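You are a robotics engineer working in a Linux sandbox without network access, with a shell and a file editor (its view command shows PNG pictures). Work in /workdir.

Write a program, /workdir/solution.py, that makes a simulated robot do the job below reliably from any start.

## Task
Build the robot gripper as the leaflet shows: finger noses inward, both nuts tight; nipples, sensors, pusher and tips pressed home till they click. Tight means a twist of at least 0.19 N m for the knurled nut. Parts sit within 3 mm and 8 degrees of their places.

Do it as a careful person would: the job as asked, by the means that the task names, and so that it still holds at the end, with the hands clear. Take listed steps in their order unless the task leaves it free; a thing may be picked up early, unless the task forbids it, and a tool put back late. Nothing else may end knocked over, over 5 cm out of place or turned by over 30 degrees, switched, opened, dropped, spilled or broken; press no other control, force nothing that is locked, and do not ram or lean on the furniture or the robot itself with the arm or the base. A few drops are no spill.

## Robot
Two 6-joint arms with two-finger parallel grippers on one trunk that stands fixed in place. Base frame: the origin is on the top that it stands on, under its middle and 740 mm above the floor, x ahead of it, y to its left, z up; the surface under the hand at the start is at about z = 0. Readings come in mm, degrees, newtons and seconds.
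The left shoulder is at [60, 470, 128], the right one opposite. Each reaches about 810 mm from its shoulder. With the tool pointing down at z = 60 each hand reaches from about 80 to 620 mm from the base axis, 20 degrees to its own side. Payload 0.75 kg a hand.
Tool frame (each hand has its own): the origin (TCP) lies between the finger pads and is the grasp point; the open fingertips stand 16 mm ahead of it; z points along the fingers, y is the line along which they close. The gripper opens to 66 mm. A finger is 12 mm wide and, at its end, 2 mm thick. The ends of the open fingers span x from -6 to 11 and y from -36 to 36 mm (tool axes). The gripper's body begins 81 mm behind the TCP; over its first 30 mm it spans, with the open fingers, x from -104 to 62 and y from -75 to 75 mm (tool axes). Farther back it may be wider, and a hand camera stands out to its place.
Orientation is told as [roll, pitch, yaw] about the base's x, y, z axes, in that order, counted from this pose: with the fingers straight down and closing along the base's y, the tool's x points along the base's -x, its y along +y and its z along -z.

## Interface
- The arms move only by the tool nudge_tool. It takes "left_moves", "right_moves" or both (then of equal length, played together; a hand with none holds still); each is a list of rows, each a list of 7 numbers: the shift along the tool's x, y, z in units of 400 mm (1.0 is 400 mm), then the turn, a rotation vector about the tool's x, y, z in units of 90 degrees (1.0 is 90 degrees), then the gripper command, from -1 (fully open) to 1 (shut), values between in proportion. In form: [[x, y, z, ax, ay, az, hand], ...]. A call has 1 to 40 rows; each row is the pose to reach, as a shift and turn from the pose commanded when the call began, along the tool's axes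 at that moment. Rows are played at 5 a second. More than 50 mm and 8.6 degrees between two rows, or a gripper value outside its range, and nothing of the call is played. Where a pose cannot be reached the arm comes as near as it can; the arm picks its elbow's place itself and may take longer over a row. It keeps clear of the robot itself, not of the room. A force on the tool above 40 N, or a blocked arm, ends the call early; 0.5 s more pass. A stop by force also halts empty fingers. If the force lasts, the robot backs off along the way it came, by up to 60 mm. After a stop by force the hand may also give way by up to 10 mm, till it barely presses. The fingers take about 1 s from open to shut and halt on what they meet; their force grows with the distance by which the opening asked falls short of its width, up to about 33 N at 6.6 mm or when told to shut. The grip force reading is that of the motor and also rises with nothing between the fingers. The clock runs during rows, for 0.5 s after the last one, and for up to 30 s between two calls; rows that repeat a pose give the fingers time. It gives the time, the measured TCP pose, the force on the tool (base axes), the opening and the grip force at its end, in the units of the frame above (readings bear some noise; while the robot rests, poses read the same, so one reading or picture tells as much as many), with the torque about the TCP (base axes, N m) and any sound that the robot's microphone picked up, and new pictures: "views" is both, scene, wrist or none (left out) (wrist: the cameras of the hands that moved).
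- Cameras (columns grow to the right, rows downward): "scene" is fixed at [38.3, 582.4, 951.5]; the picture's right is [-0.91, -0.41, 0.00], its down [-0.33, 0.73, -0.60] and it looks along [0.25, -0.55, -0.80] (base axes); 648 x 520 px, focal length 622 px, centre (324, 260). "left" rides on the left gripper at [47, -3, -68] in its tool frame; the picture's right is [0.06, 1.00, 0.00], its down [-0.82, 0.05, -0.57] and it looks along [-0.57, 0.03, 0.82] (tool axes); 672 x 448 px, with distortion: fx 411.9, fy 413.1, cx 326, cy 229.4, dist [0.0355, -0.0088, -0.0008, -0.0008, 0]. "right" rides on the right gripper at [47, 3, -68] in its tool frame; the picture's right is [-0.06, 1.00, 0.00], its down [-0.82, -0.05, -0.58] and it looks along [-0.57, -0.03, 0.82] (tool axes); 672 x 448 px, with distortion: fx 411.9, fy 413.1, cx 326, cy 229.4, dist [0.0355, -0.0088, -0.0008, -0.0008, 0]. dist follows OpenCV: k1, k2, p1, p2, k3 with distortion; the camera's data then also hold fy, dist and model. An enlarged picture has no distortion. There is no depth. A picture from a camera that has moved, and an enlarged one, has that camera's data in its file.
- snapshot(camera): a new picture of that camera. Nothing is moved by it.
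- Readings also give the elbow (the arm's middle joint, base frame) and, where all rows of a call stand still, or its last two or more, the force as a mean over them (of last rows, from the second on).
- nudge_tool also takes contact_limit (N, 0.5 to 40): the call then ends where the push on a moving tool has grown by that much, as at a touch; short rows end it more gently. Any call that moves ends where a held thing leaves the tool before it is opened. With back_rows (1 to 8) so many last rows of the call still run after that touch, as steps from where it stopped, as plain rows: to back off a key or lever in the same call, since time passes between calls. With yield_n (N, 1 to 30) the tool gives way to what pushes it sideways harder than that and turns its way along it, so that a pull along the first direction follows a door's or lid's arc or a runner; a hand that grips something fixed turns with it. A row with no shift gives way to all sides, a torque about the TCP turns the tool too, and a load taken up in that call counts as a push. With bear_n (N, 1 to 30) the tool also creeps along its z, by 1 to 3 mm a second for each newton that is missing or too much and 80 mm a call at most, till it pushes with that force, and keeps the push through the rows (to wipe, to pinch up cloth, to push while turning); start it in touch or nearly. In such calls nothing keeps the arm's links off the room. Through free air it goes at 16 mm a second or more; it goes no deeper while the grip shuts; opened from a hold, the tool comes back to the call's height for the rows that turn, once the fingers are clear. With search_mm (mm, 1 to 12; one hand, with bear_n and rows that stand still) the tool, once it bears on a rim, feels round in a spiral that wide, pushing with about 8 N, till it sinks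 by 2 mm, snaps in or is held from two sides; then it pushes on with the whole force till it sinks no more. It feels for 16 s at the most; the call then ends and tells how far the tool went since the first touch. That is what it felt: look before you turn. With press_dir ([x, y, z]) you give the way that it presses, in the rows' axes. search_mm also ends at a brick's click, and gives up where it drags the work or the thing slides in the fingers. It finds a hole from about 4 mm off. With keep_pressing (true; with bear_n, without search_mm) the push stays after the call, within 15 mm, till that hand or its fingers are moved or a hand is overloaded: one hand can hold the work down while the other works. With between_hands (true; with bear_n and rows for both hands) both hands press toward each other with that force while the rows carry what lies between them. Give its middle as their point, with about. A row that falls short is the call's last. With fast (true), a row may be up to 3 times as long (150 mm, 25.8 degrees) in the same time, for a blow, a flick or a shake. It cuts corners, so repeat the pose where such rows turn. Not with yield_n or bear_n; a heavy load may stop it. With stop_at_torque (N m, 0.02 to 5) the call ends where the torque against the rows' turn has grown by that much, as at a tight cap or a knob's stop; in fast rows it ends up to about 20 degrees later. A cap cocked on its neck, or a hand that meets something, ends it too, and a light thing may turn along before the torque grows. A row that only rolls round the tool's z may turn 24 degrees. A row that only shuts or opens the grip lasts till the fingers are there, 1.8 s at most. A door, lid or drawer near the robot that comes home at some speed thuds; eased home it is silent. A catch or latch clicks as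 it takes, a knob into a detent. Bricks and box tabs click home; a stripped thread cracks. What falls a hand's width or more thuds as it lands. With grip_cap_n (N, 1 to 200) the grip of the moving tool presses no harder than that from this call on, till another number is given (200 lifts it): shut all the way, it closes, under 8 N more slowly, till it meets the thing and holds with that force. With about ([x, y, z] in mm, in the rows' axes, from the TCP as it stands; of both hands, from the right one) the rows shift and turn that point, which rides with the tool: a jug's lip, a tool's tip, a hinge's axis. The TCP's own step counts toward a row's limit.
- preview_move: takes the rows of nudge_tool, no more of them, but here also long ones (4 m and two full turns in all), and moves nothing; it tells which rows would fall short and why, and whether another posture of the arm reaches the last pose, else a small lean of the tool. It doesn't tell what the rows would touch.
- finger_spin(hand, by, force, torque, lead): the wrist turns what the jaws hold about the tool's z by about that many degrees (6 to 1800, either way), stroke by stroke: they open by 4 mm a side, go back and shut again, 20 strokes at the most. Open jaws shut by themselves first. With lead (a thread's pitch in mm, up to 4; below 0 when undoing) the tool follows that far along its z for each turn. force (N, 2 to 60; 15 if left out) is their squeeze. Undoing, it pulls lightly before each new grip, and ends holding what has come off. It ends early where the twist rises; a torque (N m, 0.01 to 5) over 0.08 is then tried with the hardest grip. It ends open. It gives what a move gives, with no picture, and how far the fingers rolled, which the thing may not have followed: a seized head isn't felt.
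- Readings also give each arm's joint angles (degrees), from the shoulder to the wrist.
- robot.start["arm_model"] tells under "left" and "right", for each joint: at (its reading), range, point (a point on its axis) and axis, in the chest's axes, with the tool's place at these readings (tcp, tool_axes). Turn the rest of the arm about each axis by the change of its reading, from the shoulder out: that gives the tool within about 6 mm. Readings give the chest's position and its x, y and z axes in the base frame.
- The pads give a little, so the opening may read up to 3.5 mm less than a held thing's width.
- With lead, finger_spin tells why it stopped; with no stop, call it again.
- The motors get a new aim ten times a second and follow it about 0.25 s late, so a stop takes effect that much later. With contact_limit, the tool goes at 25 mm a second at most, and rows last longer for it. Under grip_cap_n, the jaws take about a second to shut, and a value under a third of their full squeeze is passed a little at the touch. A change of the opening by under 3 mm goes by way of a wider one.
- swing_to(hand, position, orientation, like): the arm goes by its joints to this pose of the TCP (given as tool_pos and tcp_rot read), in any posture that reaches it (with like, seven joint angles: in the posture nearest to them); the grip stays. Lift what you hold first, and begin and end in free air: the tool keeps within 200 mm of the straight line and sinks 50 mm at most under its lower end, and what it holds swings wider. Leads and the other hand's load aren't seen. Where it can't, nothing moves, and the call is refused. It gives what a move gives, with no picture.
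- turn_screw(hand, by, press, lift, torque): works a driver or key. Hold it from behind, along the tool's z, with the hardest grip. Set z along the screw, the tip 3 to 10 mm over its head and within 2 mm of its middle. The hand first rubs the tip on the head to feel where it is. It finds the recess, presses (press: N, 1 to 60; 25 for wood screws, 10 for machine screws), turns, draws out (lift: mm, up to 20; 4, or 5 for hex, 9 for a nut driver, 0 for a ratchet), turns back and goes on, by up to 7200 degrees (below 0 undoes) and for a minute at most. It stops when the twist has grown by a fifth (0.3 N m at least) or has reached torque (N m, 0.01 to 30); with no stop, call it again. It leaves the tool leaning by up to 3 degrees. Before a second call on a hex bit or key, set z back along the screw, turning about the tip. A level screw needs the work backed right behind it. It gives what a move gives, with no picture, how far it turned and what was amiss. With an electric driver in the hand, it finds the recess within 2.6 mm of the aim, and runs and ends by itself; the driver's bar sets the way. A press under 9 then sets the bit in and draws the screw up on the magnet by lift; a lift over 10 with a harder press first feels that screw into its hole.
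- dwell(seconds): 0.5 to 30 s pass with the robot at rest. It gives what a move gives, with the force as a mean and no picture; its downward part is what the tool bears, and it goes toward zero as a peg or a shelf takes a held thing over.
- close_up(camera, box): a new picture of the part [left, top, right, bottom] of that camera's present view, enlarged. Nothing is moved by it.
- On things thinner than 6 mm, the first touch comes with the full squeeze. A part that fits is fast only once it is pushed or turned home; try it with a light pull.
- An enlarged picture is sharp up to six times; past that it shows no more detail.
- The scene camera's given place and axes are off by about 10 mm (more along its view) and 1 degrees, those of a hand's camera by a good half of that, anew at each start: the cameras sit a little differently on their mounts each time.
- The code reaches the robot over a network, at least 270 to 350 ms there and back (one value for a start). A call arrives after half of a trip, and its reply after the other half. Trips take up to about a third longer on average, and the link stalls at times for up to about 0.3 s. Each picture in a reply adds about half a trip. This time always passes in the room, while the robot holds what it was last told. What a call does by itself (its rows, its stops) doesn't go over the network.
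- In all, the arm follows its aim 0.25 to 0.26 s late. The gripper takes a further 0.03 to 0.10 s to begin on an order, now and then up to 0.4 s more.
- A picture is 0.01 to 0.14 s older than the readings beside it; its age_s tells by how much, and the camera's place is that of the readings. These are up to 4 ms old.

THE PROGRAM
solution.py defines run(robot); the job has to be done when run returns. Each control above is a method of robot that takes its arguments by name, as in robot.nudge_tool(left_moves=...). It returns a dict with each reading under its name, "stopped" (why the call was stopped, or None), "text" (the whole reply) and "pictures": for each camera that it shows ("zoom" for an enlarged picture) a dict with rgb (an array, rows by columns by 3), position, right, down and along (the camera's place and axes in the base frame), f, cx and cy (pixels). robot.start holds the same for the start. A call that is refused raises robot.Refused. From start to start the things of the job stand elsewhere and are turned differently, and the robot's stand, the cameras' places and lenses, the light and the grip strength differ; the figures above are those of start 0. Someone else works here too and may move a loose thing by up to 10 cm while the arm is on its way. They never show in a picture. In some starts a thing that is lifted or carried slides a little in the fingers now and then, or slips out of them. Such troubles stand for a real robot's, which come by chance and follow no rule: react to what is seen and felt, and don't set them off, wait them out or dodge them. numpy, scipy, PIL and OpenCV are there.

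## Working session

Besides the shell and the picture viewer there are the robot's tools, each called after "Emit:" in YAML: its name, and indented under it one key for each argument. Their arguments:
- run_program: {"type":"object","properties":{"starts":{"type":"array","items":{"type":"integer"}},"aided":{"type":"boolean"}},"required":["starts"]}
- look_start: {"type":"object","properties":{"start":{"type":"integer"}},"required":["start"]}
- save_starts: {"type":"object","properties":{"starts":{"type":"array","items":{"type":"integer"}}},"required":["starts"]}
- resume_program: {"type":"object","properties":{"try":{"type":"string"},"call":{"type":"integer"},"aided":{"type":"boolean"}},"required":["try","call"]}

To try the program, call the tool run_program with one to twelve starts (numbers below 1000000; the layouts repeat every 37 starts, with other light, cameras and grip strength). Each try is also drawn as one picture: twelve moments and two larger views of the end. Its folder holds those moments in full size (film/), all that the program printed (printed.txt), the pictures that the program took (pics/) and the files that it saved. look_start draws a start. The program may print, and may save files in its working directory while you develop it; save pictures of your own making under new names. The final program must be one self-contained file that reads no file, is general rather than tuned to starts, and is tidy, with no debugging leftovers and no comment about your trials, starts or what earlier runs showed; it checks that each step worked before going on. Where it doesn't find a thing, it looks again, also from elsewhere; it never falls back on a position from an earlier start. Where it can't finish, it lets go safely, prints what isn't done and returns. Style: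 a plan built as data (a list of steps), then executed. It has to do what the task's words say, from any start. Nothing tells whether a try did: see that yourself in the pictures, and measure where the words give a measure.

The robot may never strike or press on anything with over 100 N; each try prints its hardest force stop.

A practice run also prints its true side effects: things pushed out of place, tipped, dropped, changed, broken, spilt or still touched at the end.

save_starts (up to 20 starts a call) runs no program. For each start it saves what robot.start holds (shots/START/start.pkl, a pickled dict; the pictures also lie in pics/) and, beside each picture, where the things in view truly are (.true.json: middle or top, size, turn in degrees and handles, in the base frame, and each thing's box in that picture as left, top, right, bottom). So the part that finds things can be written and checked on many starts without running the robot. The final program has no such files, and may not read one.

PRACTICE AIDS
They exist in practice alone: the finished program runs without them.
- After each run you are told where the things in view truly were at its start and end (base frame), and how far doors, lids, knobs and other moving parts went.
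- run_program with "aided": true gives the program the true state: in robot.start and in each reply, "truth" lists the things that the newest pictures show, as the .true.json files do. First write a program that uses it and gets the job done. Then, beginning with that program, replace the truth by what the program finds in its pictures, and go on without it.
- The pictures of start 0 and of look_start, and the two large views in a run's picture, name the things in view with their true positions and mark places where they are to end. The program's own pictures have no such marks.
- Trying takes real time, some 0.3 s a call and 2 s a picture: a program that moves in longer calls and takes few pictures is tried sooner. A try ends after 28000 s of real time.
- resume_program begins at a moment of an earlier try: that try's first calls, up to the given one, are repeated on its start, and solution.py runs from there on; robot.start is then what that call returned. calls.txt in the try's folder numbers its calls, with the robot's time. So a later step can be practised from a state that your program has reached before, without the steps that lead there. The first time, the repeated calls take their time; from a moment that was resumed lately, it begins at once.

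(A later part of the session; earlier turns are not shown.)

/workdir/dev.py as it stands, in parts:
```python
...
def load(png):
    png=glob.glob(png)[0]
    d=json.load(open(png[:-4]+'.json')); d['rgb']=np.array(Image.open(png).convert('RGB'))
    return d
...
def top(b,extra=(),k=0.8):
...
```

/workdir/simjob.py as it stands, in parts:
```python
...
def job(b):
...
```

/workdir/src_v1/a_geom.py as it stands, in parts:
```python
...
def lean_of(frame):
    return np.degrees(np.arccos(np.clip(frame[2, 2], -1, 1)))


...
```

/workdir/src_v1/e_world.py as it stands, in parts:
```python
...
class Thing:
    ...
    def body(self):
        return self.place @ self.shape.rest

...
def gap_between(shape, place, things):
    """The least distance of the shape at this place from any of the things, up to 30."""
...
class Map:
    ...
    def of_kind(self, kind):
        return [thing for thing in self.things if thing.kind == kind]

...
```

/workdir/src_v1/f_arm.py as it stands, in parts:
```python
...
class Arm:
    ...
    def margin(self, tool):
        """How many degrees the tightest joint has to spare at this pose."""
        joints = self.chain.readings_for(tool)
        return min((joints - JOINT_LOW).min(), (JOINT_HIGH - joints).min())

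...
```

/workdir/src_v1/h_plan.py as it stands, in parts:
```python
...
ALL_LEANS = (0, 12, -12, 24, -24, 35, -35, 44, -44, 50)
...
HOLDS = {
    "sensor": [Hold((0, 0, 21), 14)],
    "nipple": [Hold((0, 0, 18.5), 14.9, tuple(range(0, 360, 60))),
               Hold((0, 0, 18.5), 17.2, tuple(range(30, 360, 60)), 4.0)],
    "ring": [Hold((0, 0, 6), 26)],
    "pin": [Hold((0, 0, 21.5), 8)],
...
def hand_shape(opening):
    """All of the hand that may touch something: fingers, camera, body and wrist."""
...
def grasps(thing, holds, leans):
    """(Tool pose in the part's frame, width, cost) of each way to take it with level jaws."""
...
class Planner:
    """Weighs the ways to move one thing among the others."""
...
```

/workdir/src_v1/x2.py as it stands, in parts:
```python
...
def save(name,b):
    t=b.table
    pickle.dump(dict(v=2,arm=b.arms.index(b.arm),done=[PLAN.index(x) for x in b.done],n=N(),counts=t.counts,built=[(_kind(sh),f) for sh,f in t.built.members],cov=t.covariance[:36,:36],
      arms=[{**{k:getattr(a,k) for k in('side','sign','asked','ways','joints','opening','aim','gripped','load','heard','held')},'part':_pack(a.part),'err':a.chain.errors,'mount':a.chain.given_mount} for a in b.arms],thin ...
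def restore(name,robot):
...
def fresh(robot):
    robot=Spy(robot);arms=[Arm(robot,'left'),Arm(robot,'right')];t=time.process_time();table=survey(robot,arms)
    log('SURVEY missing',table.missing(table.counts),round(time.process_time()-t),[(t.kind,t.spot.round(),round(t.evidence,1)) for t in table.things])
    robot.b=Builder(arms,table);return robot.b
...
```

View /tmp/a.png

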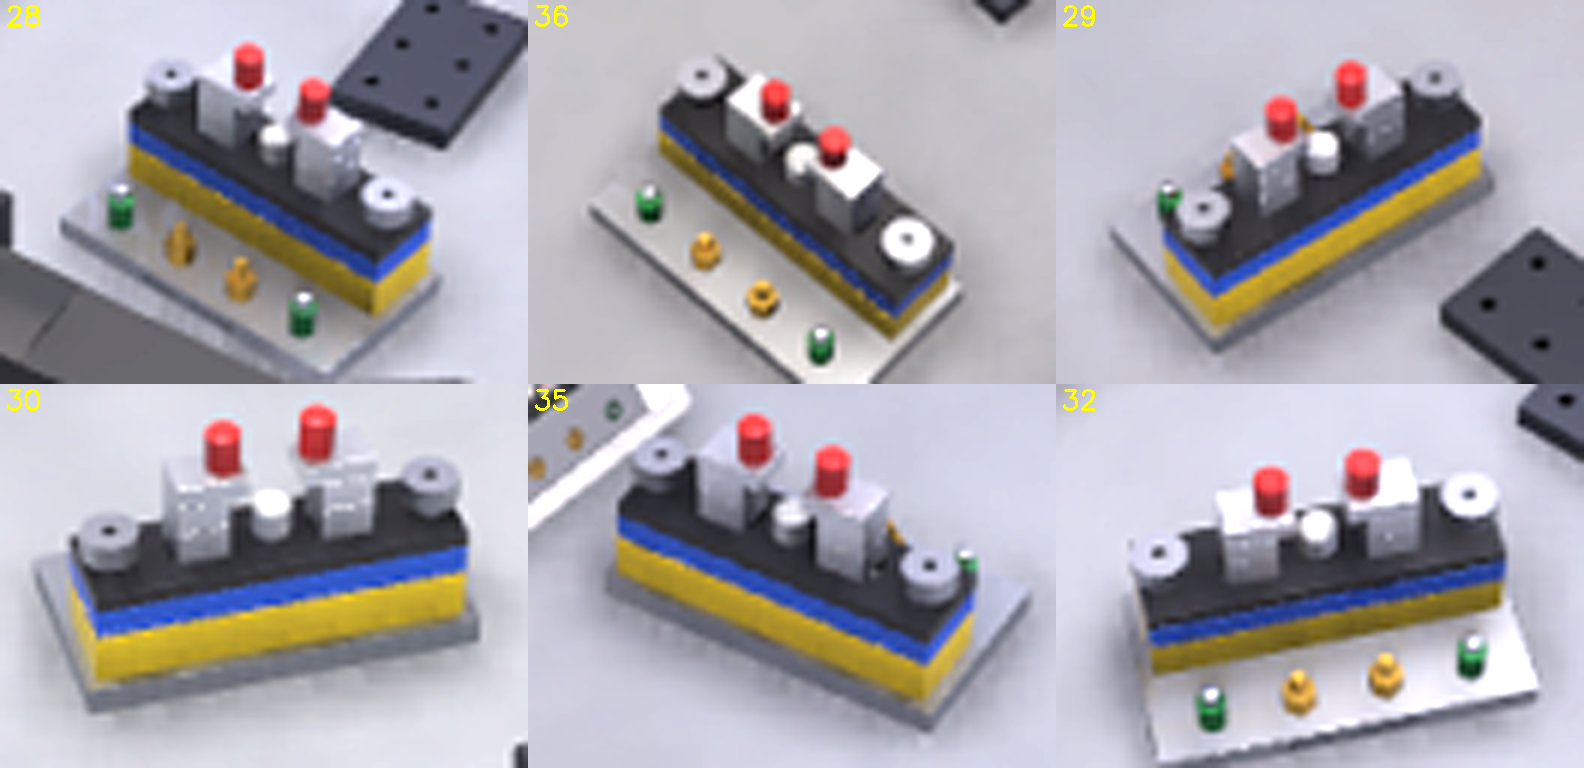

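```bash
cd /workdir && python3 - <<'E'
import cv2, glob, numpy as np, re
rows=[]
for s in (29,30,35):
    fs=sorted(glob.glob(f'runs/066_start{s}/pics/*.png'),key=lambda f:int(re.findall(r'/(\d+)_[a-z]+\.png',f)[0]))
    print(s,len(fs),[f.split('/')[-1] for f in fs[-14:]])
    ims=[]
    for f in (fs[-1],fs[-8],fs[-14]):
        im=cv2.resize(cv2.imread(f),None,fx=0.75,fy=0.75,interpolation=cv2.INTER_AREA)
        cv2.putText(im,f'{s} '+f.split('/')[-1],(5,20),0,0.6,(0,255,255),2); ims.append(im)
    rows.append(np.hstack(ims))
cv2.imwrite('/tmp/a.png',np.vstack(rows))
E
cat runs/066_start34/printed.txt | head -20; cat simjob.py; cat dev.py; cat src/x2.py
```

```text
29 203 ['912_right.png', '918_right.png', '921_right.png', '925_right.png', '929_right.png', '932_right.png', '933_right.png', '938_right.png', '941_right.png', '945_left.png', '952_left.png', '955_left.png', '956_left.png', '966_left.png']
30 226 ['896_left.png', '900_left.png', '903_left.png', '904_left.png', '912_left.png', '916_right.png', '920_right.png', '923_right.png', '928_right.png', '933_left.png', '937_left.png', '940_left.png', '941_left.png', '950_left.png']
35 198 ['863_right.png', '868_right.png', '871_right.png', '875_right.png', '879_right.png', '883_right.png', '884_right.png', '889_right.png', '892_right.png', '895_right.png', '899_right.png', '902_right.png', '903_right.png', '910_right.png']
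mount cover: no cover is there to be taken
mount cover: no cover is there to be taken
mount cover: no cover is there to be taken
mount cover: no cover is there to be taken
mount cover: no cover is there to be taken
mount cover: no cover is there to be taken
mount cover: no cover is there to be taken
mount cover: no cover is there to be taken
mount cover: no cover is there to be taken
mount cover: no cover is there to be taken
mount cover: no cover is there to be taken
mount cover: no cover is there to be taken
mount cover: no cover is there to be taken
mount cover: no cover is there to be taken
Not done: mount cover, mount pusher, mount nut, tighten nut, mount nut, tighten nut, mount finger, mount finger, mount tip, mount tip
from dev import *
import dev,time
def held_off(s,t):
    hand=apply(t,(0,0,-50))[:2]
    return length(hand)<100 or length(hand-s.chain.shoulder[:2])<148
Arm.is_held_off=held_off
dev.log=lambda *a:0
class Sim(Builder):
    def pick(s,t,c): s.table.things.remove(t);s.trail.append((t.kind,c.arm.side[0],round(c.cost)))
    def set_down(s,g): s.table.things.append(g if lean_of(g.body)>35 else Thing(g.kind,flat_pose(*g.spot,0,yaw_of(g.body))));s.trail[-1]+=(tuple(g.spot.round()),)
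    def insert(s,step,g): s.rebuild(step,inverse(s.stack.place)@g.place);s.done.add(step)
    def pinch(s,t,c): s.trail.append(('DRAG',c.arm.side[0],round(c.cost),twist_between(t.place,c.goal.place)[FLAT].round(),round(180-lean_of(t.body@c.grasp))));t.place=c.goal.place;raise StopIteration
    def tighten(s,step):
        spot=apply(s.stack.place,step.seat[:3])+UP*28;arm=min(s.arms,key=lambda a:length(spot-a.chain.shoulder))
        n=len(s.free_rolls(arm,spot));d=length((spot-arm.chain.shoulder)[:2])
        if n<15 or d>560: s.trail.append(('TIGHTEN',n,round(d)))
        if n<5 or d>575: raise Mishap('tighten')
        s.done.add(step)
def job(b):
    s=Sim(b.arms,b.table);s.done=b.done;s.trail=[];tries=Counter()
    while step:=next((x for x in PLAN if x not in s.done),None):
        tries[step]+=1
        if tries[step]>8: return f'LOOP {step.kind}',s
        try: getattr(s,step.action)(step)
        except StopIteration: pass
        except Mishap as m: return f'FAIL {m}',s
    return 'ok',s
if __name__=='__main__':
    F=pickle.load(open('firsts.pkl','rb'))
    for i in map(int,sys.argv[1:]):
        t=time.time();r,s=job(restore(F[i],None));print(i,r,round(time.time()-t),len(s.trail),[x for x in s.trail if x[0].isupper() or x[2]>14 or x[0] in LARGE and len(x)>3],flush=True)
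import json,glob,pickle,os,sys
from PIL import Image
for f in sorted(glob.glob('/workdir/src/[a-w]_*.py')): exec(compile(open(f).read(),f,'exec'))
from mont import mont
np.set_printoptions(precision=2,suppress=True,linewidth=170)
def load(png):
    png=glob.glob(png)[0]
    d=json.load(open(png[:-4]+'.json')); d['rgb']=np.array(Image.open(png).convert('RGB'))
    return d
def campose(d):
    M=np.array([d['right'],d['down'],d['along']]).T
    u,s,v=np.linalg.svd(M)
    return pose(d['position'],u@v)
def truth(png):
    return json.load(open(glob.glob(png)[0][:-4]+'.true.json'))['things']
def draw(pic,items,scale=1,crop=False,size=None):
    im=cv2.resize(np.uint8(pic.smooth),None,fx=scale,fy=scale,interpolation=cv2.INTER_CUBIC).copy(); allp=[]
    for it in items:
        sh,T=it[:2]
        m=pic.match(sh,T,1.5,[o[:2] for o in items if o is not it])
        px=pic.project(apply(T,m.points)); e=m.errors(T); allp+=list(px)
        for p,ee,c in zip(px,e,m.clear):
            col=(0,255,0) if abs(ee)<0.8 and c>0.2 else (255,0,0)
            cv2.circle(im,tuple((((p+.5)*scale-.5)*16).astype(int)),12,col,-1,cv2.LINE_AA,4)
        if len(it)>2 and len(px): cv2.putText(im,it[2],tuple((px.min(0)*scale).astype(int)),0,0.4,(255,255,0),1)
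    if crop and allp:
        a=np.array(allp)*scale; lo=np.maximum(a.min(0)-20,0).astype(int); hi=(a.max(0)+20).astype(int)
        im=im[lo[1]:hi[1],lo[0]:hi[0]]
    if size:
        k=size/max(im.shape[:2]); im=cv2.resize(im,None,fx=k,fy=k,interpolation=cv2.INTER_AREA)
    return im
exec(open('/workdir/src/x2.py').read())
def rundir(d): return glob.glob(f'/workdir/runs/{d}' if '_' in d else f'/workdir/runs/{d}*')[0]
def calls(d,lo=0,hi=10**6):
    out=[];f=open(rundir(d)+'/calls.pkl','rb')
    while True:
        try: c=pickle.load(f)
        except Exception: return out
        if c[0]>hi: return out
        if c[0]>=lo:
            for p in c[3]['pictures'].values():
                if np.ndim(p['rgb'])<3: p['rgb']=cv2.imdecode(p['rgb'],1)
            out.append(c)
class Replay:
    def __init__(s,d,start): s.c=calls(d,0,70);s.i=0;s.start=pickle.load(open(f'/workdir/shots/{start}/start.pkl','rb'));s.Refused=KeyError
    def __getattr__(s,name):
        def call(**k):
            n,nm,kk,r=s.c[s.i];s.i+=1;assert nm==name,(n,nm,name);return r
        return call
def shots_of(d,b,lo=0,hi=10**6):
    out={}
    for n,name,k,r in calls(d,lo,hi):
        for a in b.arms:
            if a.side in r['pictures'] and a.side+'_tool_pos' in r:
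                a._note(r);out[n]=a.look()
    return out
log=print
def top(b,extra=(),k=0.8):
    im=np.full((int(800*k),int(1200*k),3),255,np.uint8)
    P=lambda p:np.int32(np.c_[(600-np.atleast_2d(p)[:,1])*k,(700-np.atleast_2d(p)[:,0])*k])
    for a in b.arms:
        for r in (580,): cv2.circle(im,tuple(P(a.chain.shoulder)[0].tolist()),int(r*k),(200,200,255),1)
    for t in list(b.table.everything)+list(extra):
        for s in t.shape.solids: cv2.polylines(im,[cv2.convexHull(P(apply(t.place,s)))],True,(255,0,0) if any(t is e for e in extra) else (0,0,0),1)
        cv2.putText(im,t.kind,tuple((P(t.spot)[0]+(8,-8)).tolist()),0,0.4,(0,120,0),1)
    return im
Arm.glare=0
def crop(s,th,m,sz=230,mm=22):
    c=s.project(apply(m.frame,th.shape.middle));r=int(mm*s.focal[0]/apply(m.frame,th.shape.middle)[2]);k=sz/(2*r)
    im=cv2.resize(cv2.getRectSubPix(np.uint8(s.smooth),(2*r,2*r),tuple(c)),(sz,sz),interpolation=cv2.INTER_CUBIC);raw=im.copy()
    for p,sc in zip(s.project(apply(m.frame,m.points)),m.scores):
        cv2.circle(im,tuple(((p-c)*k+sz/2).astype(int).tolist()),2,(0,255,0) if sc>.5 else (255,0,0),-1)
    return raw,im

import pickle,time,os,traceback
np.set_printoptions(precision=2,suppress=True,linewidth=200,legacy='1.25')
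_LF={};_SPY=[None]
def _log(name,a):
    if name not in _LF: _LF[name]=open(name,'w')
    print(' '.join(' '.join(str(x) for x in a).split()),file=_LF[name],flush=True)
def log(*a): _log('log.txt',a)
def log2(*a): _log('log2.txt',a)
def N(): return _SPY[0].n if _SPY[0] else 0
NAMES={'gripper flange':'flange','dowel pin':'pin','orange cushion ring':'ring','yellow housing':'housing','piston':'piston','blue guide plate':'guide','jaw slide':'slide','black cover plate':'cover','gripper finger':'finger','brass hose nipple':'nipple','green sensor':'sensor','knurled nut':'nut','white pusher':'pusher','red finger tip':'tip','pin holder':'rack'}
class Spy:
    def __init__(s,robot,n=0): s._r=robot;s.start=robot.start;s.Refused=robot.Refused;s.n=n;s.f=open('calls.pkl','wb');_SPY[0]=s;s.b=None;s.told=[];s.truth=[];s.np=0
    def __getattr__(s,name):
        def call(**k):
            r=getattr(s._r,name)(**k);s.n+=1
            d=dict(r);d['pictures']={c:{**p,'rgb':cv2.imencode('.png',np.asarray(p['rgb']))[1]} for c,p in r['pictures'].items()}
            pickle.dump((s.n,name,k,d),s.f);s.f.flush()
            if r.get('heard') and r['heard']!='snap': log(s.n,'HEARD',r['heard'])
            if r.get('truth') and r['pictures']: s.truth=r['truth'];s.odd()
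            return r
        return call
    def odd(s):
        if not s.b: return
        known=[(k,apply(t.place@f,sh.middle)) for t in s.b.table.things for sh,f in t.shape.members for k in SHAPES if SHAPES[k] is sh]
        for t in s.truth:
            k=NAMES.get(t['name']);c=np.array(t['centre'])
            if k and not (s.b.arm.part and s.b.arm.part.kind==k) and not any(kk==k and length(p-c)<6 for kk,p in known+s.told):
                s.told.append((k,c));log(s.n,'TRUTH odd',k,c,'yaw',t['yaw'],'tilt',t['tilt'])
def truth_of(step):
    T=_SPY[0].truth;fl=[t for t in T if t['name']=='gripper flange']
    if fl:
        F=flat_pose(*fl[0]['centre'][:2],0,fl[0]['yaw']);want=apply(flat_pose(*step.seat),SHAPES[step.kind].middle)
        c=[(length(d),d.round(1),t['tilt'],wrap(t['yaw']-fl[0]['yaw'])) for t in T if NAMES.get(t['name'])==step.kind for d in [apply(inverse(F),t['centre'])-want]]
        if c: log('  TRUE',step.kind,*min(c,key=lambda x:x[0])[1:],'flange',fl[0]['centre'],fl[0]['yaw'])
def _kind(sh): return next(k for k in SHAPES if SHAPES[k] is sh)
def _pack(t): return t and (t.kind,t.place,[(_kind(sh),f) for sh,f in t.shape.members],t.evidence)
def _shape(m): return SHAPES[m[0][0]] if len(m)==1 and np.allclose(m[0][1],np.eye(4)) else group([(SHAPES[k],f) for k,f in m])
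def _unpack(p): return p and Thing(p[0],p[1],_shape(p[2]),p[3])
def save(name,b):
    t=b.table
    pickle.dump(dict(v=2,arm=b.arms.index(b.arm),done=[PLAN.index(x) for x in b.done],n=N(),counts=t.counts,built=[(_kind(sh),f) for sh,f in t.built.members],cov=t.covariance[:36,:36],
      arms=[{**{k:getattr(a,k) for k in('side','sign','asked','ways','joints','opening','aim','gripped','load','heard','held')},'part':_pack(a.part),'err':a.chain.errors,'mount':a.chain.given_mount} for a in b.arms],things=[_pack(x) for x in t.things],fixtures=[_pack(x) for x in t.fixtures]),open('%s%d.pkl'%(name,N()),'wb'))
def restore(name,robot):
    d=pickle.load(open(name,'rb'));arms=[];robot=Spy(robot,d['n']) if robot else None
    for e in d['arms']:
        a=Arm.__new__(Arm);a.__dict__.update(e);a.robot=robot;a.part=_unpack(e["part"]);a.chain=TrueChain((60,470*a.sign,128),e['mount']);a.reply=dict(pictures={},clock=0);arms.append(a)
    t=Map([a.chain for a in arms],[])
    for a in arms: a.chain.errors=a.err
    t.things=[_unpack(x) for x in d['things']];t.fixtures=[_unpack(x) for x in d['fixtures']];t.counts=d['counts'];t.built=_shape(d['built']);t.covariance=d['cov']
    b=Builder(arms,t);b.arm=arms[d['arm']];b.done={PLAN[i] for i in (d['done'] if 'v' in d or not d['done'] else [0,1]+[i+2 for i in d['done']])}
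    if robot: robot.b=b
    return b
def st(arm,tag,goal=None):
    r=arm.reply;h=arm.side;p=arm.held[:3,3] if arm.part else PINCH
    log(N(),h[0],tag,'miss' if goal is not None else 'pos',(-arm.miss(goal,p) if goal is not None else arm.tool[:3,3]).round(1),turn_vector(arm.tool@inverse(goal)).round(1) if goal is not None else '','F',r[h+'_wrist_force'],'open',arm.opening,r['stopped'] or '',r.get('heard',''))
def begin(b,step,n):
    log('=== STEP',PLAN.index(step),step.action,step.kind,'try',n,'call',N(),'t',b.arm.reply.get('clock'));save('s',b)
    _SPY[0].np+=n>3
    if _SPY[0].np>12: raise KeyboardInterrupt
def go(b,last=99):
    try:
        carry_out(b,PLAN[:last])
        left=[i for i,x in enumerate(PLAN[:last]) if x not in b.done];log('FAILED' if left else 'ALL DONE',left)
        b.free_hands()
        if not left:
            b.travel(pose(b.stack.place[:3,3]*(1,1,0)+unit((b.arm.chain.shoulder-b.stack.place[:3,3])*(1,1,0))*150,b.arm.polar(300,55)[:3,:3]));b.arm.look();log('FINAL')
            for x in PLAN[:last]: truth_of(x)
        b.park()
    except KeyboardInterrupt: log('FAILED gave up')
    except Exception: log('CRASH',traceback.format_exc()[-900:])
def fresh(robot):
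    robot=Spy(robot);arms=[Arm(robot,'left'),Arm(robot,'right')];t=time.process_time();table=survey(robot,arms)
    log('SURVEY missing',table.missing(table.counts),round(time.process_time()-t),[(t.kind,t.spot.round(),round(t.evidence,1)) for t in table.things])
    robot.b=Builder(arms,table);return robot.b
def wrap(a,p=360.0): return (a+p/2)%p-p/2
```

View /tmp/a.png

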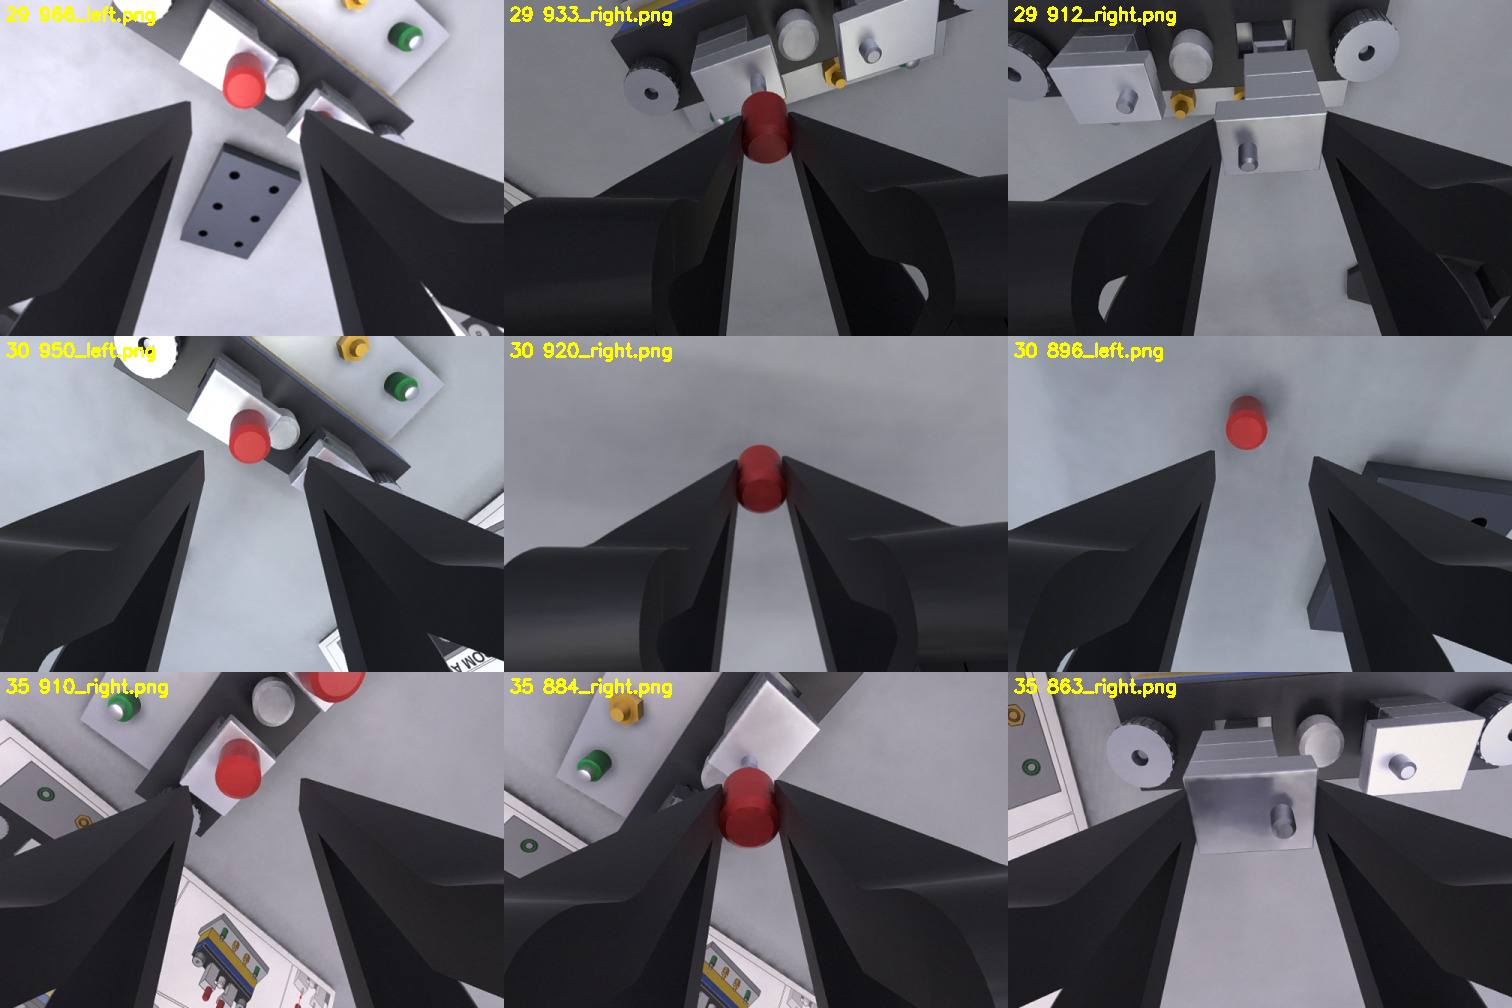

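```bash
cd /workdir && cat mk.sh full.py final_run.py fin.py; cat mc2.py; cat synth.py; python3 -c "
import pickle;print(pickle.load(open('firsts.pkl','rb')))"
```

```text
#!/bin/bash
cd /workdir; cat src/[a-w]_*.py src/x2.py "$@" > solution.py
def run(robot):
    go(fresh(robot))


def run(robot):
    arms = [Arm(robot, "left"), Arm(robot, "right")]
    try:
        builder = Builder(arms, survey(robot, arms))
    except TROUBLES as mishap:
        print(f"Nothing is done; the table could not be looked over: {mishap}")
        return
    carry_out(builder, PLAN)
    builder.withdraw()
    undone = [f"{step.action} {step.kind}" for step in PLAN if step not in builder.done]
    print("Not done: " + ", ".join(undone) if undone else "The gripper is built.")
import ast,glob,re
src=''.join(open(f).read() for f in sorted(glob.glob('/workdir/src/[a-w]_*.py')))+open('/workdir/final_run.py').read()
out=[l for l in src.split('\n') if not re.match(r'\s*(log|log2|st|save|begin|truth_of)\(',l)]
src='\n'.join(out);tree=ast.parse(src)
open('/workdir/final.py','w').write(src)
import builtins,collections
defs=[n.name for n in ast.walk(tree) if isinstance(n,(ast.FunctionDef,ast.ClassDef))]+[t.id for n in tree.body if isinstance(n,ast.Assign) for x in n.targets for t in ast.walk(x) if isinstance(t,ast.Name)]+[a.asname or a.name for n in tree.body if isinstance(n,(ast.Import,ast.ImportFrom)) for a in n.names]
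words=collections.Counter(re.findall(r'\w+',src))
print('lines',len(out),'unused',[d for d in defs if words[d]<2 and d not in('run','__post_init__')])
stored={n.id for n in ast.walk(tree) if isinstance(n,ast.Name) and not isinstance(n.ctx,ast.Load)}|set(defs)|{n.arg for n in ast.walk(tree) if isinstance(n,ast.arg)}|{n.name for n in ast.walk(tree) if isinstance(n,ast.ExceptHandler)}
print('undefined',{n.id for n in ast.walk(tree) if isinstance(n,ast.Name)}-stored-set(dir(builtins)))
for fn in ast.walk(tree):
    if isinstance(fn,ast.FunctionDef):
        s={n.id for n in ast.walk(fn) if isinstance(n,ast.Name) and isinstance(n.ctx,ast.Store)}|{a.arg for a in fn.args.args};l={n.id for n in ast.walk(fn) if isinstance(n,ast.Name) and isinstance(n.ctx,ast.Load)}
        if s-l-{'_','self'}: print('unused local',fn.name,s-l-{'_','self'})
print('long',[i+1 for i,l in enumerate(out) if len(l)>120])
from dev import *
import random,time
import dev;dev.log=lambda *a:0
seed=int(sys.argv[1]);random.seed(seed);rng=np.random.default_rng(seed)
def held_off(s,t):
    hand=apply(t,(0,0,-50))[:2]
    return length(hand)<100 or length(hand-s.chain.shoulder[:2])<148
Arm.is_held_off=held_off
kinds=sys.argv[3].split(',')
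files=[]
for lg in glob.glob('runs/05[036]_*/log.txt')+glob.glob('runs/04[56]_*/log.txt'):
    for l in open(lg):
        w=l.split()
        if l.startswith('=== STEP') and w[3]=='mount' and w[6]=='1' and (w[4] in kinds or kinds==['small'] and w[4] in SMALL): files.append((lg[:-7]+f's{w[8]}.pkl',w[4]))
print(len(files))
for it in range(int(sys.argv[2])):
    f,kind=random.choice(files)
    try: b=restore(f,None)
    except Exception as e: continue
    step=next(s for s in PLAN if s.kind==kind and s.action=='mount' and s not in b.done)
    if not b.table.of_kind(step.kind) or not b.table.of_kind('flange'): continue
    th=random.choice(b.table.of_kind(step.kind));b.table.things.remove(th)
    for _ in range(50):
        sh=SHAPES[th.kind] if th.kind not in ('sensor','nipple','pin') or rng.random()<0.5 else random.choice(rests(th.kind))
        a=rng.random()*6.28;p=th.spot+rng.uniform(45,100)*np.array([np.cos(a),np.sin(a)])
        new=Thing(th.kind,flat_pose(*p,0,rng.uniform(-180,180) if th.kind not in LARGE else yaw_of(th.place)+rng.uniform(-20,20)),sh)
        if gap_between(sh,new.place,b.table.everything)>5 and p[0]>60: break
    else: continue
    b.table.things.append(new);t=time.time();trail=[];ok=False
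    g0=gap_between(sh,new.place,[x for x in b.table.everything if x is not new]);first=new
    near=min((x for x in b.table.everything if x is not new),key=lambda x:gap_between(sh,first.place,[x])).kind
    for o in b.table.of_kind(kind):
        if o is not new: b.table.things.remove(o)
    class Done(Exception): pass
    def pick(thing,carry): trail.append((thing.kind,round(lean_of(thing.body)),*thing.spot.round().tolist()));b.table.things.remove(thing)
    def set_down(g): b.table.things.append(Thing(g.kind,flat_pose(*g.spot,0,yaw_of(g.body))) if lean_of(g.body)<35 else g)
    def insert(*a): raise Done
    def drag(thing,carry): trail.append(('DRAG',*thing.spot.round().tolist()));thing.place=carry.goal.place
    b.pick,b.set_down,b.insert,b.drag=pick,set_down,insert,drag
    try:
        for n in range(8): b.mount(step)
    except Done: ok=True
    except Mishap: pass
    print('OK ' if ok else 'BAD',kind,round(lean_of(first.body)),first.spot.round(),round(yaw_of(first.place)),len(trail),trail[1:3] if 'DRAG' not in str(trail) else trail,'gap',round(g0),near,round(time.time()-t),f,flush=True)
from simjob import *
F=pickle.load(open('firsts.pkl','rb'))
B=[restore(F[i],None) for i in F]
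pool={}
for b in B:
    for t in b.table.things+b.table.fixtures[-1:]: pool.setdefault(t.kind if t.kind not in SMALL else 'small',[]).append(t)
def make(seed):
    rng=np.random.default_rng(seed)
    while True:
        b=restore(F[int(rng.integers(27))],None);T=b.table;T.things=[]
        l=pool['leaflet'][rng.integers(27)];T.fixtures[-1].place=l.place@flat_pose(*rng.normal(0,(8,30)),0,0)
        ok=True
        for kind,n in {**LARGE,**SMALL}.items():
            P=pool.get(kind,pool['small'])
            for _ in range(n):
                for k in range(200):
                    p=P[rng.integers(len(P))];t=Thing(kind,flat_pose(*(p.spot+rng.normal(0,15,2)),0,yaw_of(p.place) if kind=='rack' else rng.uniform(-180,180)))
                    if gap_between(t.shape,t.place,T.everything)>14: T.things.append(t);break
                else: ok=False
        if ok: return b
if __name__=='__main__':
    for seed in range(int(sys.argv[1]),int(sys.argv[2])):
        b=make(seed);fl=b.stack.spot.round(),round(yaw_of(b.stack.place));t=time.time();r,s=job(b)
        print(seed,r,*fl,round(time.time()-t),len(s.trail),[x for x in s.trail if x[0].isupper() or x[2]>14],flush=True)
{0: 'runs/037_start0/s63.pkl', 2: 'runs/037_start2/s63.pkl', 3: 'runs/037_start3/s63.pkl', 4: 'runs/037_start4/s63.pkl', 5: 'runs/045_start5/s63.pkl', 7: 'runs/046_start7/s63.pkl', 8: 'runs/050_start45/s63.pkl', 9: 'runs/037_start9/s63.pkl', 10: 'runs/045_start10/s63.pkl', 11: 'runs/046_start11/s63.pkl', 12: 'runs/045_start12/s63.pkl', 13: 'runs/050_start50/s63.pkl', 19: 'runs/045_start19/s63.pkl', 1: 'runs/046_start1/s63.pkl', 14: 'runs/046_start14/s63.pkl', 15: 'runs/046_start15/s63.pkl', 16: 'runs/046_start16/s63.pkl', 17: 'runs/050_start54/s63.pkl', 18: 'runs/046_start18/s63.pkl', 6: 'runs/046_start6/s63.pkl',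 20: 'runs/050_start20/s63.pkl', 21: 'runs/050_start21/s63.pkl', 22: 'runs/050_start22/s63.pkl', 23: 'runs/050_start23/s63.pkl', 24: 'runs/050_start24/s63.pkl', 25: 'runs/050_start25/s63.pkl', 26: 'runs/050_start26/s63.pkl'}
```

```bash
cd /workdir && cat > only_survey.py <<'E'
def run(robot):
    b=fresh(robot);save('s',b)
E
./mk.sh only_survey.py
```

```text
(no output)
```

Emit:
run_program:
  starts: [33,34]

```text
start 33: the program ran to its end; ended at 107 s after 63 calls; force stops 0; side effects: none; picture: runs/067_start33/film.png
truly, at the start (base frame, mm): gripper flange middle [342.0, 129.0, 37.0], turned -87.0 degrees; dowel pin middle [350.0, -28.0, 15.0], turned -85.0 degrees; dowel pin middle [433.0, 288.0, 15.0], turned 71.0 degrees; orange cushion ring middle [220.0, -164.0, 5.0], turned -11.0 degrees; yellow housing middle [218.0, 353.0, 12.0], turned -106.0 degrees; piston middle [170.0, 19.0, 24.0], turned 83.0 degrees; blue guide plate middle [345.0, 396.0, 7.0], turned -99.0 degrees; jaw slide middle [169.0, -305.0, 18.0], turned 89.0 degrees; jaw slide middle [480.0, -42.0, 18.0], turned -51.0 degrees; black cover plate middle [561.0, 461.0, 5.0], turned 84.0 degrees; gripper finger middle [445.0, -249.0, 24.0], turned 124.0 degrees; gripper finger middle [497.0, 180.0, 24.0], turned 111.0 degrees; brass hose nipple middle [419.0, -184.0, 17.0], turned -161.0 degrees; brass hose nipple middle [501.0, 80.0, 17.0], turned -67.0 degrees; green sensor middle [436.0, 140.0, 18.0], turned 22.0 degrees; green sensor middle [257.0, 97.0, 18.0], turned 12.0 degrees
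truly, at the end (base frame, mm): gripper flange middle [342.0, 129.0, 37.0], turned -87.0 degrees; dowel pin middle [350.0, -28.0, 15.0], turned -85.0 degrees; dowel pin middle [433.0, 288.0, 15.0], turned 71.0 degrees; orange cushion ring middle [220.0, -164.0, 5.0], turned -11.0 degrees; yellow housing middle [218.0, 353.0, 12.0], turned -106.0 degrees; piston middle [170.0, 19.0, 24.0], turned 83.0 degrees; blue guide plate middle [345.0, 396.0, 7.0], turned -99.0 degrees; jaw slide middle [480.0, -42.0, 18.0], turned -51.0 degrees; black cover plate middle [561.0, 461.0, 5.0], turned 84.0 degrees; gripper finger middle [497.0, 180.0, 24.0], turned 111.0 degrees; brass hose nipple middle [501.0, 80.0, 17.0], turned -67.0 degrees; green sensor middle [436.0, 140.0, 18.0], turned 22.0 degrees; green sensor middle [257.0, 97.0, 18.0], turned 12.0 degrees; knurled nut middle [371.0, -258.0, 9.0], turned -115.0 degrees; knurled nut middle [249.0, -336.0, 9.0], turned -81.0 degrees; white pusher middle [463.0, -154.0, 8.0], turned 40.0 degrees

start 34: the program ran to its end; ended at 109 s after 63 calls; force stops 0; side effects: none; picture: runs/067_start34/film.png
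truly, at the start (base frame, mm): gripper flange middle [358.0, 128.0, 37.0], turned -87.0 degrees; dowel pin middle [141.0, 185.0, 15.0], turned 105.0 degrees; dowel pin middle [391.0, -5.0, 15.0], turned 58.0 degrees; orange cushion ring middle [230.0, -1.0, 5.0], turned 156.0 degrees; yellow housing middle [274.0, 331.0, 12.0], turned -95.0 degrees; piston middle [423.0, -237.0, 24.0], turned -106.0 degrees; blue guide plate middle [468.0, 370.0, 7.0], turned -85.0 degrees; jaw slide middle [494.0, 0.0, 18.0], turned 11.0 degrees; jaw slide middle [349.0, -216.0, 18.0], turned -29.0 degrees; black cover plate middle [454.0, 175.0, 5.0], turned -89.0 degrees; gripper finger middle [254.0, 138.0, 24.0], turned -86.0 degrees; gripper finger middle [536.0, -210.0, 24.0], turned -21.0 degrees; brass hose nipple middle [162.0, -35.0, 17.0], turned 10.0 degrees; brass hose nipple middle [467.0, -134.0, 17.0], turned -140.0 degrees; green sensor middle [373.0, -151.0, 18.0], turned -13.0 degrees; green sensor middle [300.0, -265.0, 18.0], turned -143.0 degrees
truly, at the end (base frame, mm): gripper flange middle [358.0, 128.0, 37.0], turned -87.0 degrees; dowel pin middle [141.0, 185.0, 15.0], turned 105.0 degrees; dowel pin middle [391.0, -5.0, 15.0], turned 58.0 degrees; orange cushion ring middle [230.0, -1.0, 5.0], turned 156.0 degrees; yellow housing middle [274.0, 331.0, 12.0], turned -95.0 degrees; piston middle [423.0, -237.0, 24.0], turned -106.0 degrees; blue guide plate middle [468.0, 370.0, 7.0], turned -85.0 degrees; jaw slide middle [494.0, 0.0, 18.0], turned 11.0 degrees; jaw slide middle [349.0, -216.0, 18.0], turned -29.0 degrees; black cover plate middle [454.0, 175.0, 5.0], turned -89.0 degrees; gripper finger middle [254.0, 138.0, 24.0], turned -86.0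 degrees; gripper finger middle [536.0, -210.0, 24.0], turned -21.0 degrees; brass hose nipple middle [162.0, -35.0, 17.0], turned 10.0 degrees; brass hose nipple middle [467.0, -134.0, 17.0], turned -140.0 degrees; green sensor middle [373.0, -151.0, 18.0], turned -13.0 degrees; green sensor middle [300.0, -265.0, 18.0], turned -143.0 degrees
```

```bash
cd /workdir && cp final_v1.py solution.py; ls runs/067*; cat runs/067*/log.txt
```

```text
runs/067_start33:
calls.pkl
calls.txt
film
film.png
log.txt
log2.txt
pics
printed.txt
s63.pkl
solution.py

runs/067_start34:
calls.pkl
calls.txt
film
film.png
log.txt
log2.txt
pics
printed.txt
s63.pkl
solution.py
SURVEY missing [] 52 [('housing', array([215., 355.]), 0.0), ('guide', array([341., 399.]), 0.0), ('cover', array([557., 465.]), 0.0), ('flange', array([340., 131.]), 0.0), ('rack', array([289., -93.]), 0.0), ('pin', array([431., 291.]), 1.9), ('tip', array([ 319., -341.]), 3.2), ('pin', array([349., -25.]), 2.8), ('sensor', array([255., 98.]), 2.2), ('nipple', array([ 419., -181.]), 3.5), ('nut', array([ 372., -255.]), 3.4), ('ring', array([ 220., -163.]), 4.1), ('sensor', array([434., 142.]), 2.9), ('nut', array([ 251., -335.]), 3.3), ('pusher', array([ 463., -151.]), 2.8), ('finger', array([ 449., -250.]), 2.8), ('piston', array([168., 20.]), 4.9), ('slide', array([ 170., -304.]), 5.1), ('finger', array([496., 179.]), 4.5), ('nipple', array([500., 83.]), 3.2), ('tip', array([485., 37.]), 2.7), ('slide', array([479., -39.]), 4.6)]
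SURVEY missing [] 59 [('guide', array([470., 369.]), 0.0), ('flange', array([359., 127.]), 0.0), ('cover', array([456., 174.]), 0.0), ('housing', array([277., 331.]), 0.0), ('rack', array([290., -96.]), 0.0), ('sensor', array([ 299., -266.]), 2.3), ('tip', array([ 212., -338.]), 3.3), ('tip', array([ 225., -291.]), 3.0), ('sensor', array([ 373., -153.]), 2.7), ('pusher', array([202., 72.]), 2.8), ('ring', array([230., -1.]), 4.2), ('pin', array([142., 186.]), 2.7), ('nut', array([ 255., -216.]), 2.9), ('nipple', array([163., -35.]), 3.4), ('nut', array([ 180., -136.]), 2.7), ('piston', array([ 423., -238.]), 4.7), ('nipple', array([ 467., -135.]), 3.2), ('finger', array([255., 142.]), 3.8), ('slide', array([ 348., -217.]), 4.9), ('pin', array([392., -6.]), 2.4), ('finger', array([ 531., -211.]), 4.0), ('slide', array([495., -2.]), 4.4)]
```

```bash
cd /workdir && python3 - <<'E'
import pickle
F=pickle.load(open('firsts.pkl','rb'));F[33]='runs/067_start33/s63.pkl';F[34]='runs/067_start34/s63.pkl';pickle.dump(F,open('firsts.pkl','wb'))
E
(python3 simjob.py 33 > /tmp/s33.txt &); python3 - <<'E'
from simjob import *
F=pickle.load(open('firsts.pkl','rb'))
r,s=job(restore(F[34],None));print(r,s.trail)
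os.chdir('/tmp');save('c34_',s);os.chdir('/workdir')
cv2.imwrite('/tmp/a.png',top(s))
t=s.table.of_kind('cover')[0];p=Planner(s.table,t)
for g,w,c in grasps(t,HOLDS['cover'],ALL_LEANS):
    tool=t.body@g
    print(round(180-lean_of(tool)),tool[:3,2].round(2),tool[:3,0].round(2),[round(a.margin(tool)) for a in s.arms],{o.kind:round(gap_between(hand_shape(w+14),tool,[o]),1) for o in p.obstacles if gap_between(hand_shape(w+14),tool,[o])<10})
E
cat /tmp/s33.txt; grep -n "def jaws_shape" -A22 src/*.py; grep -n "def gap_between" -A22 src/*.py
```

```text
FAIL no cover is there to be taken [('sensor', 'r', 5, (290.0, 0.0)), ('sensor', 'l', 2), ('sensor', 'r', 5), ('nipple', 'l', 3), ('nipple', 'r', 5, (146.0, 0.0)), ('nipple', 'l', 3), ('ring', 'l', 5), ('pin', 'l', 5), ('pin', 'l', 2), ('housing', 'l', 2), ('piston', 'r', 5, (170.0, -36.0)), ('piston', 'l', 3), ('guide', 'l', 3), ('slide', 'l', 9, (410.0, 336.0)), ('slide', 'l', 3), ('slide', 'r', 5, (170.0, -36.0)), ('slide', 'l', 3)]
0 [ 0.  0. -1.] [-0.02  1.    0.  ] [32, -11] {'flange': -6.4}
0 [ 0.  0. -1.] [ 0.02 -1.    0.  ] [32, -11] {'flange': -6.3}
12 [ 0.   -0.21 -0.98] [-0.02  0.98 -0.21] [36, -11] {'flange': -6.1}
12 [-0.    0.21 -0.98] [ 0.02 -0.98 -0.21] [27, -11] {'flange': -6.4}
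12 [-0.    0.21 -0.98] [-0.02  0.98  0.21] [26, -11] {'flange': -6.4}
12 [ 0.   -0.21 -0.98] [ 0.02 -0.98  0.21] [36, -11] {'flange': -6.2}
24 [ 0.01 -0.41 -0.91] [-0.02  0.91 -0.41] [38, -11] {'flange': -3.9}
24 [-0.01  0.41 -0.91] [ 0.02 -0.91 -0.41] [19, -11] {'flange': -6.4}
24 [-0.01  0.41 -0.91] [-0.02  0.91  0.41] [18, -11] {'flange': -6.4}
24 [ 0.01 -0.41 -0.91] [ 0.02 -0.91  0.41] [37, -11] {'flange': -5.2}
35 [ 0.01 -0.57 -0.82] [-0.01  0.82 -0.57] [35, -11] {'flange': -7.0}
35 [-0.01  0.57 -0.82] [ 0.01 -0.82 -0.57] [11, -11] {'flange': -9.0}
35 [-0.01  0.57 -0.82] [-0.01  0.82  0.57] [10, -11] {'flange': -11.1}
35 [ 0.01 -0.57 -0.82] [ 0.01 -0.82  0.57] [35, -11] {'flange': -7.6}
44 [ 0.01 -0.69 -0.72] [-0.01  0.72 -0.69] [37, -11] {'flange': -7.4}
44 [-0.01  0.69 -0.72] [ 0.01 -0.72 -0.69] [2, -11] {'flange': -14.5}
44 [-0.01  0.69 -0.72] [-0.01  0.72  0.69] [0, -11] {'flange': -14.7}
44 [ 0.01 -0.69 -0.72] [ 0.01 -0.72  0.69] [37, -11] {'flange': -7.5}
33 ok 15 28 []
src/d_kin.py:68:def jaws_shape(opening):
src/d_kin.py-69-    """The gripper's fingers in the tool's frame, with the edges that outline them to the camera."""
src/d_kin.py-70-    blade = np.array([(-25.7, 6.6, -50), (-1.9, -0.08, 15.47), (8.11, -0.08, 15.47),
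src/d_kin.py-71-                      (8.11, 1.53, 15.47), (14.15, 15.12, -15), (21.1, 30.7, -50),
src/d_kin.py-72-                      (-1.9, 1.53, 15.47), (-25.7, 30.7, -50), (21.1, 6.6, -50)])
src/d_kin.py-73-    root = np.array([(x, y, z) for x, z in ((16, -30), (26, -46), (-20, -30), (26, -55))
src/d_kin.py-74-                     for y in (12, 70)])
src/d_kin.py-75-    shape = Shape()
src/d_kin.py-76-    for side in (1, -1):
src/d_kin.py-77-        corners = (blade + (0, opening / 2, 0)) * (1, side, 1)
src/d_kin.py-78-        shape.lines += zip(corners[:4], corners[1:5])
src/d_kin.py-79-        shape.solid(corners).solid((root + (0, opening / 2, 0)) * (1, side, 1))
src/d_kin.py-80-    return shape
src/d_kin.py-81-
src/d_kin.py-82-
src/d_kin.py-83-class TrueChain(Chain):
src/d_kin.py-84-    """An arm with the errors that its readings do not show.
src/d_kin.py-85-
src/d_kin.py-86-    These are six joint offsets, the give of four joints under weight, the sideways offset of the
src/d_kin.py-87-    last joint, and the twist of the camera on its mount.
src/d_kin.py-88-    """
src/d_kin.py-89-
src/d_kin.py-90-    DOUBTS = np.r_[1.5, [3.0] * 5, 0.1, 0.2, 0.3, 0.3, 1.5, 1.5, 4, 5, 7, 0.5, 0.5, 0.5]
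src/e_world.py:31:def gap_between(shape, place, things):
src/e_world.py-32-    """The least distance of the shape at this place from any of the things, up to 30."""
src/e_world.py-33-    gap, back, corners = 30.0, inverse(place), apply(place, shape.corners)
src/e_world.py-34-    for thing in things:
src/e_world.py-35-        middle = apply(thing.place, thing.shape.middle)
src/e_world.py-36-        if shape.distances(apply(back, [middle]))[0] - thing.shape.radius < gap:
src/e_world.py-37-            edges = apply(back @ thing.place, thing.shape.creases(4.0)[:, :3])
src/e_world.py-38-            gap = min(gap, shape.distances(edges).min(), thing.distances(corners).min())
src/e_world.py-39-    return gap
src/e_world.py-40-
src/e_world.py-41-
src/e_world.py-42-class Shot(Picture):
src/e_world.py-43-    """A picture of a hand camera, with the readings that go with it."""
src/e_world.py-44-
src/e_world.py-45-    def __init__(self, data, chain, joints, opening):
src/e_world.py-46-        super().__init__(data)
src/e_world.py-47-        self.chain, self.joints = chain, joints
src/e_world.py-48-        self.jaws = jaws_shape(opening)
src/e_world.py-49-        self.blocked = self.cover([(self.jaws, inverse(chain.mount))], 5)
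src/e_world.py-50-        self.sightings = {}
src/e_world.py-51-        self.refresh()
src/e_world.py-52-
src/e_world.py-53-    def refresh(self):
```

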